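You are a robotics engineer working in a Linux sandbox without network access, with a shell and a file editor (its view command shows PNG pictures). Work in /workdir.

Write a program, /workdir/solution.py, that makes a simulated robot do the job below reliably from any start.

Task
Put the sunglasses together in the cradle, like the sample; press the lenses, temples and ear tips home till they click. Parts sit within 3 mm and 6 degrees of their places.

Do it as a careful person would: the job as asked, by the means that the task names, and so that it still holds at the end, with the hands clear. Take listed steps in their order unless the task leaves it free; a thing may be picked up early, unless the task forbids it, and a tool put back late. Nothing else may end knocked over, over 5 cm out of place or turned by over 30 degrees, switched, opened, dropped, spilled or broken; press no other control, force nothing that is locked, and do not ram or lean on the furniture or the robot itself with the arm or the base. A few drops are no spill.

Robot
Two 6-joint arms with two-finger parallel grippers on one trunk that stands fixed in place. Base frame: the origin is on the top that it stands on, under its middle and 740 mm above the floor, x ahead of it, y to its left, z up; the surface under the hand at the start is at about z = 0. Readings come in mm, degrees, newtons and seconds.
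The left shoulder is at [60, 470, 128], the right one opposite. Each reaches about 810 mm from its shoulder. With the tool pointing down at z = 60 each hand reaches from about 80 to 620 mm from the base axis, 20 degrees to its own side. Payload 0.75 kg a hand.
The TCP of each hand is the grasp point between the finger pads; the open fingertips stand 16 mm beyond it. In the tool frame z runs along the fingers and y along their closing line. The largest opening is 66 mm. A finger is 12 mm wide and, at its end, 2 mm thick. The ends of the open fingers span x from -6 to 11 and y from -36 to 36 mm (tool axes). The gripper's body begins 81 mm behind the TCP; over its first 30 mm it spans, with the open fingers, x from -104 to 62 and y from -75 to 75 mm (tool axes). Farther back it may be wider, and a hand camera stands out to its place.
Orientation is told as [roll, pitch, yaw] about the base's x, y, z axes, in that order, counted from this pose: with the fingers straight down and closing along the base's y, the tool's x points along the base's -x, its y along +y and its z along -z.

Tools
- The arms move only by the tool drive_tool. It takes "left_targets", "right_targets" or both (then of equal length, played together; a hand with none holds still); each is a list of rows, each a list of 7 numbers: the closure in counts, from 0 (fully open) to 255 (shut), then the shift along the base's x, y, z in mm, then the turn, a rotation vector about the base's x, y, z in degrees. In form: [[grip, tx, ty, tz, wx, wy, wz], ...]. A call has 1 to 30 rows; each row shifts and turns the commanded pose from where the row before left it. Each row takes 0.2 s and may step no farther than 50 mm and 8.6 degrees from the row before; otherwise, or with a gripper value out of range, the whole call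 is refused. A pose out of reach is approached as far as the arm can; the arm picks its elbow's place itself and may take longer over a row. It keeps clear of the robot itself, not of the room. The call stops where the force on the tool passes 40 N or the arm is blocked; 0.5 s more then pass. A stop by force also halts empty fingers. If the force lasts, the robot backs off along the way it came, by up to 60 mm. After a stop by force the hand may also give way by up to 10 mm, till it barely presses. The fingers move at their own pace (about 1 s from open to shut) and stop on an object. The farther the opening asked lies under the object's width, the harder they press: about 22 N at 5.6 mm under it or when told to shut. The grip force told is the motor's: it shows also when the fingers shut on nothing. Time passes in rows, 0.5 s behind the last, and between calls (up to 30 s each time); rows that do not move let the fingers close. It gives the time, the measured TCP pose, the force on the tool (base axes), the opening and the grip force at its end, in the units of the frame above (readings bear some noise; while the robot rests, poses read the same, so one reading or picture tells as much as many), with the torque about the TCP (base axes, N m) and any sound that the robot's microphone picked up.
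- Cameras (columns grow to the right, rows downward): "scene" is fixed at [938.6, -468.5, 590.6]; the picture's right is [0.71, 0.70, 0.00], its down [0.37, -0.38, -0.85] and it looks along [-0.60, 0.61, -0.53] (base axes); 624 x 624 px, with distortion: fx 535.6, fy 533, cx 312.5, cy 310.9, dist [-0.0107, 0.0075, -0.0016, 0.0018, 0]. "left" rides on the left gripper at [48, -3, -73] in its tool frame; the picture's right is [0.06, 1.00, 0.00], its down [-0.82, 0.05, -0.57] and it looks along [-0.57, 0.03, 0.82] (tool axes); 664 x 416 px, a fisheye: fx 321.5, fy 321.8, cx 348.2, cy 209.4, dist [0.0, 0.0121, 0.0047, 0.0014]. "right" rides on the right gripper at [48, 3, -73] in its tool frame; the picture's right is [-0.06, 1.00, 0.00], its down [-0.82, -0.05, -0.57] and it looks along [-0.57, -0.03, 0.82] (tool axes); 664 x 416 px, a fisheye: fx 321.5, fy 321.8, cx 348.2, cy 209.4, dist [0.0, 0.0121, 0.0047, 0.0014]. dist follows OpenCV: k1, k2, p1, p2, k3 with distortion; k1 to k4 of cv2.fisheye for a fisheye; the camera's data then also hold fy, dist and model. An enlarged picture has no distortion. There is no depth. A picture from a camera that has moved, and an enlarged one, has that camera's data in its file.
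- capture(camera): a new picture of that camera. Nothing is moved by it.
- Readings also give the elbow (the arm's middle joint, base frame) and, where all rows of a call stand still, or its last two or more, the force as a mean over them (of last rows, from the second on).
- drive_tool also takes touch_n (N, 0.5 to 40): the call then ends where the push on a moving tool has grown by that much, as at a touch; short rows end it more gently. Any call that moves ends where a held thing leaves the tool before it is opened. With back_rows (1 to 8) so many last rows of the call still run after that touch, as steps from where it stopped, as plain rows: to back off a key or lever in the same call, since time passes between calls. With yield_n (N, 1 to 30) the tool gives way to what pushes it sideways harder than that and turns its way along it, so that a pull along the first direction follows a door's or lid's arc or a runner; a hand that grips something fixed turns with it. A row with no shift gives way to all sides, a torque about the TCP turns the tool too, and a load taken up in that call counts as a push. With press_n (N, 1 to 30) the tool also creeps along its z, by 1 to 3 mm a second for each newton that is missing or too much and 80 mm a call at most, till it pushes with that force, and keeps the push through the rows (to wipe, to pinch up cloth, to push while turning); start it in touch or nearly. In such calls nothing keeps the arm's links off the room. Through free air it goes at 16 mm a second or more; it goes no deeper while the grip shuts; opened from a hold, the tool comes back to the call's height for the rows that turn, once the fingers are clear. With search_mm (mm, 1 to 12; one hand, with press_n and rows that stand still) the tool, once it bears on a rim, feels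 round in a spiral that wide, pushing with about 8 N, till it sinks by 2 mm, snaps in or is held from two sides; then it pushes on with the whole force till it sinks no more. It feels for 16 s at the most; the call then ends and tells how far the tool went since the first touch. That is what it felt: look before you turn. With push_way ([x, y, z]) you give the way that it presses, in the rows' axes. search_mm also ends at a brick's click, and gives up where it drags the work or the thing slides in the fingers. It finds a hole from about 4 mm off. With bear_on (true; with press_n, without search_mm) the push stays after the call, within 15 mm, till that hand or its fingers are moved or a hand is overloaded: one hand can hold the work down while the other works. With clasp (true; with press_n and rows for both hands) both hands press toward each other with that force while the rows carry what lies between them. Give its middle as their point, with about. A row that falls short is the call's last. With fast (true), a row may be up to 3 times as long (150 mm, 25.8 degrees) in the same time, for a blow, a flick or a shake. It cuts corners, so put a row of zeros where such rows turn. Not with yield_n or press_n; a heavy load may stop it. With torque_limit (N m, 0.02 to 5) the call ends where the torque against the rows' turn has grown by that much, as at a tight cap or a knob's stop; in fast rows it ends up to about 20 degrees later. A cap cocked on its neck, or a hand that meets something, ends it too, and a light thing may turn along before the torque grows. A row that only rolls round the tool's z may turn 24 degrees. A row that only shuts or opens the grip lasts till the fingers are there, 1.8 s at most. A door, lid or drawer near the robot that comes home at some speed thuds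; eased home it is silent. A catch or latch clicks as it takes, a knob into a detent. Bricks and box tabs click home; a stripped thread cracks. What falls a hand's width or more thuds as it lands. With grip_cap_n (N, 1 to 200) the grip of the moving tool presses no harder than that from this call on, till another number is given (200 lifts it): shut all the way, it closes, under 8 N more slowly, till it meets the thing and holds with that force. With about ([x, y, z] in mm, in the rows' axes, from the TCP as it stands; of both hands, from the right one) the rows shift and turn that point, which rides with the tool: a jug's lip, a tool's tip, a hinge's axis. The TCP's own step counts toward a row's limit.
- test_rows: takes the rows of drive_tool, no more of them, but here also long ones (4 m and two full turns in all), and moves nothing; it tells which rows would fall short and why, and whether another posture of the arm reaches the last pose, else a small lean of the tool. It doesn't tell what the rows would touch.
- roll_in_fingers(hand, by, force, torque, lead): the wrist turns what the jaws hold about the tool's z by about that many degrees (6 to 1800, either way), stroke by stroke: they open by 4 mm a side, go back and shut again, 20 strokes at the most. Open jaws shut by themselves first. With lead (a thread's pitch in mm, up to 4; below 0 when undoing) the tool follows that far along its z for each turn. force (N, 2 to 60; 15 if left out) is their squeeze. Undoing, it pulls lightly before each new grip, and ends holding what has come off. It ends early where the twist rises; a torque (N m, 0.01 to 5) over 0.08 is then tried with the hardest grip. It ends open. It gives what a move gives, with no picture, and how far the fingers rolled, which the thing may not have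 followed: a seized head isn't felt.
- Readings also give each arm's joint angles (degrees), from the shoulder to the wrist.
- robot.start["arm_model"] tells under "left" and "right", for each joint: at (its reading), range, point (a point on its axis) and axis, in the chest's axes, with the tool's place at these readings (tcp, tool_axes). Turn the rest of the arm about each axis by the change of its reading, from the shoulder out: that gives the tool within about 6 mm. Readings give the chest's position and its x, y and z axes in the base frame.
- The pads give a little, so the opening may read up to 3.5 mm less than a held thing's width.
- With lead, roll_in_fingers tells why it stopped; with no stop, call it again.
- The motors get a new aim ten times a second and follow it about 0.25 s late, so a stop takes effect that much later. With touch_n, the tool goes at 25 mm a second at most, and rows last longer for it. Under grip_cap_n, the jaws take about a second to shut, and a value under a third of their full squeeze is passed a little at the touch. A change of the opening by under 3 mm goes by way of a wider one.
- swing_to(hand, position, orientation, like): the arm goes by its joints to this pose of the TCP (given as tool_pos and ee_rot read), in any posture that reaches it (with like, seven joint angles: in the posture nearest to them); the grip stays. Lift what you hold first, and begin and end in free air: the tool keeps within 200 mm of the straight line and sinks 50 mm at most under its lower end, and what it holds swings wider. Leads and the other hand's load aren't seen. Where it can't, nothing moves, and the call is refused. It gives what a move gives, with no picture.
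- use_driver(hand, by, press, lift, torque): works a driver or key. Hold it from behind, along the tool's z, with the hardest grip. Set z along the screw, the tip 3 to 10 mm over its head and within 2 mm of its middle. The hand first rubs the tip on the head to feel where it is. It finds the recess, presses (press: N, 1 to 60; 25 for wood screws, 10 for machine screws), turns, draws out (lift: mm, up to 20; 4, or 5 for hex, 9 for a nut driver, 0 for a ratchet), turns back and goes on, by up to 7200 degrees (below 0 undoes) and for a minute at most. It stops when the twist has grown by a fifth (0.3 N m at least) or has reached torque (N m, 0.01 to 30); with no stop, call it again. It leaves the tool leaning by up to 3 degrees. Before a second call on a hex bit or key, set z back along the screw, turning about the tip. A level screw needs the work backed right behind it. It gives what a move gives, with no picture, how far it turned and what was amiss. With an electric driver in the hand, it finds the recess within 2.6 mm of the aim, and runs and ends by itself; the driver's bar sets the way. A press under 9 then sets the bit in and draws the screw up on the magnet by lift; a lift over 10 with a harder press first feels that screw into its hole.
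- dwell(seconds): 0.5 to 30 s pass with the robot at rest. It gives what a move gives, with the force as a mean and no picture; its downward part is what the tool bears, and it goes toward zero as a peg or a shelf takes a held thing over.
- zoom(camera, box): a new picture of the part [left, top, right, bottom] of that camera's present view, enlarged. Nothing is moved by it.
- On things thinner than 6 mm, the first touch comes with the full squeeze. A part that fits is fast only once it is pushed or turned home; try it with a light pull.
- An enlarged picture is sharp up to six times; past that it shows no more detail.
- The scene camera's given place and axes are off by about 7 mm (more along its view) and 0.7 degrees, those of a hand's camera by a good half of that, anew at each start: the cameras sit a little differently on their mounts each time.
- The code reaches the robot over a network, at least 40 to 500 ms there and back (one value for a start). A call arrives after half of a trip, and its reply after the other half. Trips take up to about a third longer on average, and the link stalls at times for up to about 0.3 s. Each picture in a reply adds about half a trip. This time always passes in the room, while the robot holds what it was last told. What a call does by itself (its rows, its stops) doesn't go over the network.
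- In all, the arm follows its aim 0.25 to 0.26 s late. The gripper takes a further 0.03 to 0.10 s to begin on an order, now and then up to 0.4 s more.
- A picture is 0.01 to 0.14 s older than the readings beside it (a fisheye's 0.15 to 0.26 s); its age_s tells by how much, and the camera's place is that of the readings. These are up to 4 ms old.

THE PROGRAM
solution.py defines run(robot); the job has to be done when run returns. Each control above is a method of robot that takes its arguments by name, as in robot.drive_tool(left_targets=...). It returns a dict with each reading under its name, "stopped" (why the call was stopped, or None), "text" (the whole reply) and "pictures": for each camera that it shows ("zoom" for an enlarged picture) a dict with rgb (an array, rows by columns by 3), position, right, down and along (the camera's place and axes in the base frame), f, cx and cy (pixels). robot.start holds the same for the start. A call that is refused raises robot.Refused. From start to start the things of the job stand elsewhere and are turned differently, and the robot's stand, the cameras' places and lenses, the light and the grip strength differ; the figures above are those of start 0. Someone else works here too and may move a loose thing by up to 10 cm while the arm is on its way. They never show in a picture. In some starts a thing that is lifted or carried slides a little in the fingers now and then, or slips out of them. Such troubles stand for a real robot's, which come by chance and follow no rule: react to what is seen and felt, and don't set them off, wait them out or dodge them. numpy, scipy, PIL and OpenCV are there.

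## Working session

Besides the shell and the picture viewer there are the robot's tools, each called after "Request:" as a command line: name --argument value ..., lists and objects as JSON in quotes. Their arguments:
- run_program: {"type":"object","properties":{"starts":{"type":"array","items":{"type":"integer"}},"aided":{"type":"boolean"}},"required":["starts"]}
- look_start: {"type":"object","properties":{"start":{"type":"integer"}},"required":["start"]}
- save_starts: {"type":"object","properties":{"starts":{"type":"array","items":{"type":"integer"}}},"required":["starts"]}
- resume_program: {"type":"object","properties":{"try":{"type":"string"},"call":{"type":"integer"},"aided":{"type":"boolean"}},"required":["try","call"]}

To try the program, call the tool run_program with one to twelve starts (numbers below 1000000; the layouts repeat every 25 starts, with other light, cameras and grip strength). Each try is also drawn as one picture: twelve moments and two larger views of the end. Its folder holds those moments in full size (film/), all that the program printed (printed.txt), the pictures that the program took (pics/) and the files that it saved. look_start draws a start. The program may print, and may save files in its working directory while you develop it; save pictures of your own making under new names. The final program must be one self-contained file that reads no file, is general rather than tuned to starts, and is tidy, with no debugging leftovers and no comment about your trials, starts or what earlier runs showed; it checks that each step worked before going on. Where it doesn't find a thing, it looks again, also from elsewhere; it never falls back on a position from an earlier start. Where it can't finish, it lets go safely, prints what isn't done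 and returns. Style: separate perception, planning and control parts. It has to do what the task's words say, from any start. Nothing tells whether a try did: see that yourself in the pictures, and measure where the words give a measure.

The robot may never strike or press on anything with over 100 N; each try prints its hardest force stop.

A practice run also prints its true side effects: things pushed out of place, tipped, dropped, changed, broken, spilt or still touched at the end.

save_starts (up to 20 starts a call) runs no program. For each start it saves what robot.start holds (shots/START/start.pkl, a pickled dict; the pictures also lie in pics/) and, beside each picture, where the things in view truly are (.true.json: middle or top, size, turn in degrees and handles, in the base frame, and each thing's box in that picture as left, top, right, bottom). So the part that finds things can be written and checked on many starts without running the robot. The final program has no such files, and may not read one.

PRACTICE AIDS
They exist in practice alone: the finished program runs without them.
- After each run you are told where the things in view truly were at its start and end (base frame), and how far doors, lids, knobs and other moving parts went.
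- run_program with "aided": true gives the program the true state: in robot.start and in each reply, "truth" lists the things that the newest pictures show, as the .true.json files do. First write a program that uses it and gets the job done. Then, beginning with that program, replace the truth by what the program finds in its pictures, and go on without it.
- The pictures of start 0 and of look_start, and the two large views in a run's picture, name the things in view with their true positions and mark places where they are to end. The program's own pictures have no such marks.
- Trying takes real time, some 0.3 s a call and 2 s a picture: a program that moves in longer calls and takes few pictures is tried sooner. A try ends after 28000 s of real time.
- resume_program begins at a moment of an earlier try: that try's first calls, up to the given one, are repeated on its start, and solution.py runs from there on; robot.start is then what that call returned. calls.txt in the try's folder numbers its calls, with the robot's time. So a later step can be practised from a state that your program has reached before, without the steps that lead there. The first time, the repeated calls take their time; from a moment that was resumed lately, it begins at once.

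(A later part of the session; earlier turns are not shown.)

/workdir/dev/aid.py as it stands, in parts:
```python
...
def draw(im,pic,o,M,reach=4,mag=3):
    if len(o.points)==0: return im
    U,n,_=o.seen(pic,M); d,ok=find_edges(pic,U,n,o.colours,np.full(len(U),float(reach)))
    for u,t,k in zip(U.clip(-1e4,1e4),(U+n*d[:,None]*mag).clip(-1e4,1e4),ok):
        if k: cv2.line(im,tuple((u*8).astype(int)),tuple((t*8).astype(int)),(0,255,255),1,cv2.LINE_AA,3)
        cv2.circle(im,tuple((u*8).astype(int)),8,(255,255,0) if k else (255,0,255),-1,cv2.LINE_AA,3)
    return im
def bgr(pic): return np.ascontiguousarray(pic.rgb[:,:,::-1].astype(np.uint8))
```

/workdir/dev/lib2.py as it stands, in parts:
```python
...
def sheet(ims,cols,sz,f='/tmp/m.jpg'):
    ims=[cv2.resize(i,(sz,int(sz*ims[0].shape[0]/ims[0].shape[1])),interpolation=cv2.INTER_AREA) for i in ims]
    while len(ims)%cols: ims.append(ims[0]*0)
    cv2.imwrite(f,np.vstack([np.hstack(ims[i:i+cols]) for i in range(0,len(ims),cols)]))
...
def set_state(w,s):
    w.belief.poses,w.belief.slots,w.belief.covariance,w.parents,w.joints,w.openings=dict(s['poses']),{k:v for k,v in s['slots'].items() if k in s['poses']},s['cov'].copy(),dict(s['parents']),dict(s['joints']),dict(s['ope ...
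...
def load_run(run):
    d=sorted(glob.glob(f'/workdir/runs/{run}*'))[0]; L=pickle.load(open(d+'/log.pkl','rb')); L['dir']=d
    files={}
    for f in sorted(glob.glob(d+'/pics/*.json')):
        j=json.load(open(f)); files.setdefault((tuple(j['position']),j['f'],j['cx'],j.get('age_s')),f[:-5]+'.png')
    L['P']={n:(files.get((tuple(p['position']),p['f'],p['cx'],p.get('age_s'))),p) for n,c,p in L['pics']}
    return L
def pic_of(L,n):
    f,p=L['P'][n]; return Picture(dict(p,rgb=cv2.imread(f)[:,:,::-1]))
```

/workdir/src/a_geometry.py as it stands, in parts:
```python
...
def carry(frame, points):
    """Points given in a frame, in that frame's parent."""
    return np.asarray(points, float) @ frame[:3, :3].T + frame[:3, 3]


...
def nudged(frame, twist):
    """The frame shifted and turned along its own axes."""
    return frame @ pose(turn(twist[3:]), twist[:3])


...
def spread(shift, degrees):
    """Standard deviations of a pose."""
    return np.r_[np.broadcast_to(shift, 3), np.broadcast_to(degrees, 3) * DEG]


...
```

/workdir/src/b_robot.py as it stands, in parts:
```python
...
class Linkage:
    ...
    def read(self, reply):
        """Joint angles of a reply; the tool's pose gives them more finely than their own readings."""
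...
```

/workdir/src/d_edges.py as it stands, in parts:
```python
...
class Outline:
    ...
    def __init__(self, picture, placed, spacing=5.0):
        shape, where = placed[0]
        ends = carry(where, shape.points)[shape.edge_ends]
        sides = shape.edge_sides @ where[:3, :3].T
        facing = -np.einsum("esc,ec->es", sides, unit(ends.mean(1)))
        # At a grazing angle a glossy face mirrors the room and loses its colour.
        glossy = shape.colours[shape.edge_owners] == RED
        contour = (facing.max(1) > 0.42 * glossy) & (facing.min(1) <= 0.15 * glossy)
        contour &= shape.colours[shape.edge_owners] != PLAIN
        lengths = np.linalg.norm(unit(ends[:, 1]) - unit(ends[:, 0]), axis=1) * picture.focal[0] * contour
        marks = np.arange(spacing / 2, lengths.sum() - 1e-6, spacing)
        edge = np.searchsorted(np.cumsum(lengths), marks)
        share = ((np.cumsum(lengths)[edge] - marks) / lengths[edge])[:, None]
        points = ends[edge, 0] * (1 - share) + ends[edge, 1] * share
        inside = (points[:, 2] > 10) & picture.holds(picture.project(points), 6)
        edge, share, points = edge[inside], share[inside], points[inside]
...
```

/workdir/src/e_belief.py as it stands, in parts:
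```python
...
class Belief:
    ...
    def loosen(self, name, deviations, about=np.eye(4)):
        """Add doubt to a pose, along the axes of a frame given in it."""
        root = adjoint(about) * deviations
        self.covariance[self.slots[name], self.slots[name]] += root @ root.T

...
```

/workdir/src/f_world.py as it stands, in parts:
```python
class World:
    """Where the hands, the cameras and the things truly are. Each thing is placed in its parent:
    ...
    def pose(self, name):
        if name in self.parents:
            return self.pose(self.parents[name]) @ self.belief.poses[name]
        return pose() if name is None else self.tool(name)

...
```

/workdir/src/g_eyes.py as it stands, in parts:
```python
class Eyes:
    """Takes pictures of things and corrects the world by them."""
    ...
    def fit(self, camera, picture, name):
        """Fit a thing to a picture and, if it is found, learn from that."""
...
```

```bash
cd /workdir; cat > /tmp/q5.py <<'E'
exec(open('/workdir/dev/lib2.py').read())
src=open('/workdir/src/d_edges.py').read().replace('0.42 * glossy','GA * glossy').replace('0.15 * glossy','GB * glossy'); exec(src)
class R: pass
ims=[]
for run in ('017','018_start4','018_start12'):
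    L=load_run(run); w=World(L['start']); r=R(); r.start=L['start']; e=Eyes(r,w)
    for s in L['studies']:
        nm=s['names'][0]
        if not s.get('search') and nm.endswith('temple') and s['n']>100:
            o=f"{run} {s['n']} {nm:12s} {s['state']['parents'][nm]:12s}"
            for GA,GB in ((.42,.15),(.2,.1),(.1,.04)):
                set_state(w,s['state']); p=pic_of(L,s['n']); w.belief.loosen(nm,spread(.5,.5)); f=e.fit(s['camera'],p,nm)
                M=nudged(pose(),f.twist); o+=f" | {f.support:.2f} n{len(f.outline.points):3d} nose{M[:2,3]} pin{carry(M,Z*100)[:2]}"
                if GA==.1 and s['state']['parents'][nm]=='frame': ims.append(draw(bgr(p),p,f.outline,nudged(f.guess,f.twist)))
            print(o)
sheet(ims[:12],4,480)
E
python3 /tmp/q5.py
```

```text
017 187 left temple  temple tray  | 0.71 n182 nose[-0.13 -0.5 ] pin[ 0.17 -0.98] | 0.71 n182 nose[-0.13 -0.5 ] pin[ 0.17 -0.98] | 0.71 n182 nose[-0.13 -0.5 ] pin[ 0.17 -0.98]
017 191 left temple  temple tray  | 0.85 n218 nose[ 0.36 -0.48] pin[ 0.51 -0.4 ] | 0.88 n223 nose[ 0.33 -0.49] pin[ 0.5  -0.24] | 0.88 n224 nose[ 0.33 -0.48] pin[ 0.5  -0.21]
017 198 left temple  left         | 0.92 n220 nose[ 0.45 -0.19] pin[ 1.39 -0.54] | 0.92 n220 nose[ 0.45 -0.19] pin[ 1.39 -0.54] | 0.92 n220 nose[ 0.45 -0.19] pin[ 1.39 -0.54]
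017 201 left temple  left         | 0.87 n226 nose[-0.   -0.29] pin[-0.01 -0.72] | 0.87 n226 nose[-0.   -0.29] pin[-0.01 -0.72] | 0.87 n226 nose[-0.   -0.29] pin[-0.01 -0.72]
017 222 left temple  frame        | 0.80 n194 nose[-0.52 -1.21] pin[-0.2  -0.86] | 0.80 n194 nose[-0.52 -1.21] pin[-0.2  -0.86] | 0.81 n190 nose[-0.61 -1.26] pin[-0.19 -0.84]
017 225 right temple temple tray  | 0.67 n151 nose[0.68 0.22] pin[0.25 0.99] | 0.69 n187 nose[0.59 0.31] pin[0.26 1.12] | 0.63 n161 nose[0.6  0.39] pin[0.22 1.3 ]
017 229 right temple temple tray  | 0.85 n236 nose[ 0.46 -0.32] pin[0.29 0.22] | 0.81 n205 nose[ 0.47 -0.29] pin[0.27 0.33] | 0.81 n205 nose[ 0.47 -0.29] pin[0.27 0.33]
017 235 right temple left         | 0.63 n222 nose[-0.82 -0.47] pin[-2.86  0.23] | 0.54 n173 nose[-0.75 -0.47] pin[-2.97  0.8 ] | 0.52 n199 nose[-1.   -0.46] pin[-3.    1.32]
017 238 right temple left         | 0.77 n227 nose[-0.3  -0.32] pin[ 0.37 -0.24] | 0.68 n176 nose[-0.18 -0.33] pin[0.22 0.53] | 0.72 n178 nose[-0.19 -0.34] pin[0.21 0.6 ]
017 256 right temple frame        | 0.64 n188 nose[ 0.19 -0.64] pin[ 0.54 -0.19] | 0.64 n179 nose[ 0.13 -0.43] pin[ 0.52 -0.04] | 0.58 n158 nose[ 0.05 -0.11] pin[0.48 0.21]
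017 275 left temple  frame        | 0.79 n 92 nose[-0.04  0.75] pin[-0.17  0.77] | 0.91 n 88 nose[-0.03  0.63] pin[-0.13  0.63] | 0.82 n 78 nose[0.07 0.73] pin[-0.09  0.52]
017 278 left temple  frame        | 0.78 n 93 nose[-0.04  0.09] pin[-0.08 -0.1 ] | 0.76 n 79 nose[-0.03 -0.  ] pin[-0.07 -0.13] | 0.66 n112 nose[0.   0.12] pin[-0.07 -0.14]
017 312 right temple frame        | 0.72 n103 nose[0.02 0.15] pin[0.03 0.16] | 0.76 n102 nose[-0.    0.25] pin[0.03 0.18] | 0.68 n 81 nose[-0.02  0.29] pin[0.03 0.18]
017 315 right temple frame        | 0.65 n121 nose[0.03 0.23] pin[0.11 0.08] | 0.65 n123 nose[0.02 0.16] pin[0.1 0.2] | 0.59 n100 nose[0.01 0.14] pin[0.09 0.27]
018_start4 162 right temple temple tray  | 0.77 n167 nose[-2.27  0.05] pin[-1.67 -0.53] | 0.78 n171 nose[-2.26  0.03] pin[-1.67 -0.54] | 0.76 n144 nose[-2.27  0.08] pin[-1.67 -0.48]
018_start4 166 right temple temple tray  | 0.87 n216 nose[ 0.32 -0.13] pin[ 0.4  -0.55] | 0.85 n224 nose[ 0.31 -0.12] pin[ 0.4  -0.53] | 0.85 n224 nose[ 0.31 -0.12] pin[ 0.4  -0.53]
018_start4 172 right temple left         | 0.84 n226 nose[ 0.18 -0.09] pin[-0.91  0.63] | 0.83 n231 nose[ 0.2  -0.04] pin[-0.89  0.62] | 0.83 n231 nose[ 0.2  -0.04] pin[-0.89  0.62]
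018_start4 175 right temple left         | 0.88 n235 nose[-0.1   0.38] pin[0.18 0.28] | 0.84 n245 nose[-0.1   0.35] pin[0.19 0.38] | 0.84 n245 nose[-0.1   0.35] pin[0.19 0.38]
018_start4 189 right temple frame        | 0.71 n169 nose[0.19 0.36] pin[0.34 1.53] | 0.71 n171 nose[0.17 0.43] pin[0.35 1.43] | 0.68 n168 nose[0.24 0.95] pin[0.31 0.79]
018_start4 192 left temple  temple tray  | 0.66 n106 nose[-0.68 -0.26] pin[-0.73 -0.26] | 0.62 n165 nose[-0.68 -0.12] pin[-0.73 -0.31] | 0.59 n148 nose[-0.68 -0.17] pin[-0.72 -0.34]
018_start4 196 left temple  temple tray  | 0.78 n212 nose[-0.05  0.02] pin[-0.16 -0.09] | 0.81 n220 nose[-0.1   0.63] pin[-0.14 -0.26] | 0.79 n185 nose[-0.13  0.63] pin[-0.12 -0.35]
018_start4 202 left temple  left         | 0.78 n212 nose[-0.23  0.95] pin[-0.14  1.29] | 0.74 n231 nose[-0.25  0.86] pin[-0.14  1.3 ] | 0.71 n183 nose[-0.38  0.76] pin[0.01 0.31]
018_start4 205 left temple  left         | 0.76 n226 nose[-0.07  1.3 ] pin[ 0.3  -0.09] | 0.77 n226 nose[-0.07  1.3 ] pin[ 0.29 -0.04] | 0.68 n185 nose[-0.17  0.79] pin[ 0.41 -0.6 ]
018_start4 233 left temple  frame        | 0.54 n134 nose[ 0.05 -0.36] pin[-0.36 -0.73] | 0.60 n162 nose[ 0.04 -0.26] pin[-0.35 -0.78] | 0.59 n140 nose[ 0.52 -0.73] pin[-0.35 -0.99]
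018_start4 252 right temple frame        | 0.53 n 72 nose[-0.04  0.19] pin[-0.16  0.24] | 0.65 n 97 nose[-0.05 -0.06] pin[-0.14  0.11] | 0.65 n 97 nose[-0.05 -0.06] pin[-0.14  0.11]
018_start4 255 right temple frame        | 0.77 n110 nose[-0.06 -0.05] pin[-0.06 -1.12] | 0.78 n113 nose[-0.07 -0.05] pin[-0.06 -1.15] | 0.78 n113 nose[-0.07 -0.05] pin[-0.06 -1.15]
018_start4 288 left temple  frame        | 0.62 n 58 nose[0.23 0.37] pin[-0.17 -1.79] | 0.74 n 85 nose[0.2  0.91] pin[-0.34 -1.67] | 0.73 n 94 nose[0.21 0.79] pin[-0.37 -1.62]
018_start4 291 left temple  frame        | 0.66 n 50 nose[0.4  0.62] pin[ 0.28 -0.16] | 0.79 n 81 nose[0.3  1.08] pin[-0.03  0.03] | 0.77 n 94 nose[0.3  1.06] pin[-0.14  0.13]
018_start12 204 left temple  temple tray  | 0.64 n130 nose[-1.55 -1.45] pin[-0.49 -0.76] | 0.69 n162 nose[-1.36 -0.97] pin[-0.53 -0.9 ] | 0.67 n141 nose[-1.44 -0.95] pin[-0.49 -0.56]
018_start12 208 left temple  temple tray  | 0.88 n218 nose[ 0.13 -0.6 ] pin[ 0.29 -0.83] | 0.88 n218 nose[ 0.13 -0.6 ] pin[ 0.29 -0.83] | 0.87 n182 nose[ 0.09 -0.59] pin[ 0.31 -0.74]
018_start12 214 left temple  left         | 0.78 n235 nose[ 0.29 -0.11] pin[ 1.81 -0.1 ] | 0.75 n244 nose[ 0.3  -0.11] pin[ 1.81 -0.11] | 0.71 n193 nose[ 0.31 -0.13] pin[ 1.82 -0.05]
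018_start12 217 left temple  left         | 0.81 n240 nose[ 0.09 -0.25] pin[-0.1  -0.39] | 0.77 n248 nose[ 0.1  -0.25] pin[-0.1  -0.42] | 0.78 n194 nose[ 0.13 -0.25] pin[-0.11 -0.53]
018_start12 238 left temple  frame        | 0.77 n188 nose[ 0.15 -1.04] pin[0.24 0.44] | 0.79 n188 nose[ 0.15 -0.95] pin[0.25 0.45] | 0.69 n156 nose[ 0.12 -0.82] pin[ 0.2  -0.29]
018_start12 241 right temple temple tray  | 0.74 n 93 nose[0.03 0.54] pin[0.16 0.01] | 0.64 n133 nose[0.03 0.46] pin[ 0.16 -0.01] | 0.61 n128 nose[0.03 0.53] pin[0.15 0.04]
018_start12 245 right temple temple tray  | 0.85 n188 nose[ 0.08 -0.49] pin[ 0.21 -0.63] | 0.89 n219 nose[ 0.04 -0.78] pin[ 0.21 -0.51] | 0.89 n210 nose[ 0.04 -0.78] pin[ 0.21 -0.49]
018_start12 253 right temple left         | 0.70 n201 nose[-0.4  -0.37] pin[-1.16 -1.73] | 0.71 n238 nose[-0.34 -0.51] pin[-1.18 -1.05] | 0.71 n238 nose[-0.34 -0.51] pin[-1.18 -1.05]
018_start12 256 right temple left         | 0.78 n232 nose[-0.11 -2.35] pin[0.05 0.76] | 0.78 n232 nose[-0.08 -2.46] pin[0.05 0.76] | 0.79 n225 nose[-0.08 -2.34] pin[0.04 0.72]
018_start12 281 right temple frame        | 0.62 n125 nose[-0.22  0.66] pin[-0.23  2.7 ] | 0.69 n160 nose[-0.21  1.71] pin[-0.24  2.94] | 0.61 n135 nose[-0.22  1.81] pin[-0.26  3.09]
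018_start12 300 left temple  frame        | 0.80 n 91 nose[-0.12 -0.48] pin[-0.11 -1.31] | 0.84 n 91 nose[-0.03 -0.56] pin[-0.12 -1.31] | 0.83 n 70 nose[ 0.   -0.65] pin[-0.16 -1.2 ]
018_start12 303 left temple  frame        | 0.85 n101 nose[ 0.13 -0.07] pin[ 0.1  -0.47] | 0.88 n 96 nose[ 0.15 -0.29] pin[ 0.12 -0.49] | 0.78 n 87 nose[ 0.05 -0.2 ] pin[ 0.04 -0.24]
018_start12 332 right temple frame        | 0.49 n 78 nose[0.61 0.5 ] pin[0.47 0.77] | 0.67 n 89 nose[0.64 0.85] pin[0.23 2.08] | 0.57 n 98 nose[0.62 1.43] pin[0.49 0.99]
018_start12 335 right temple frame        | 0.64 n105 nose[0.24 0.42] pin[0.   0.87] | 0.60 n 93 nose[0.23 0.46] pin[0.1  0.53] | 0.64 n107 nose[0.23 0.44] pin[-0.06  1.09]
```

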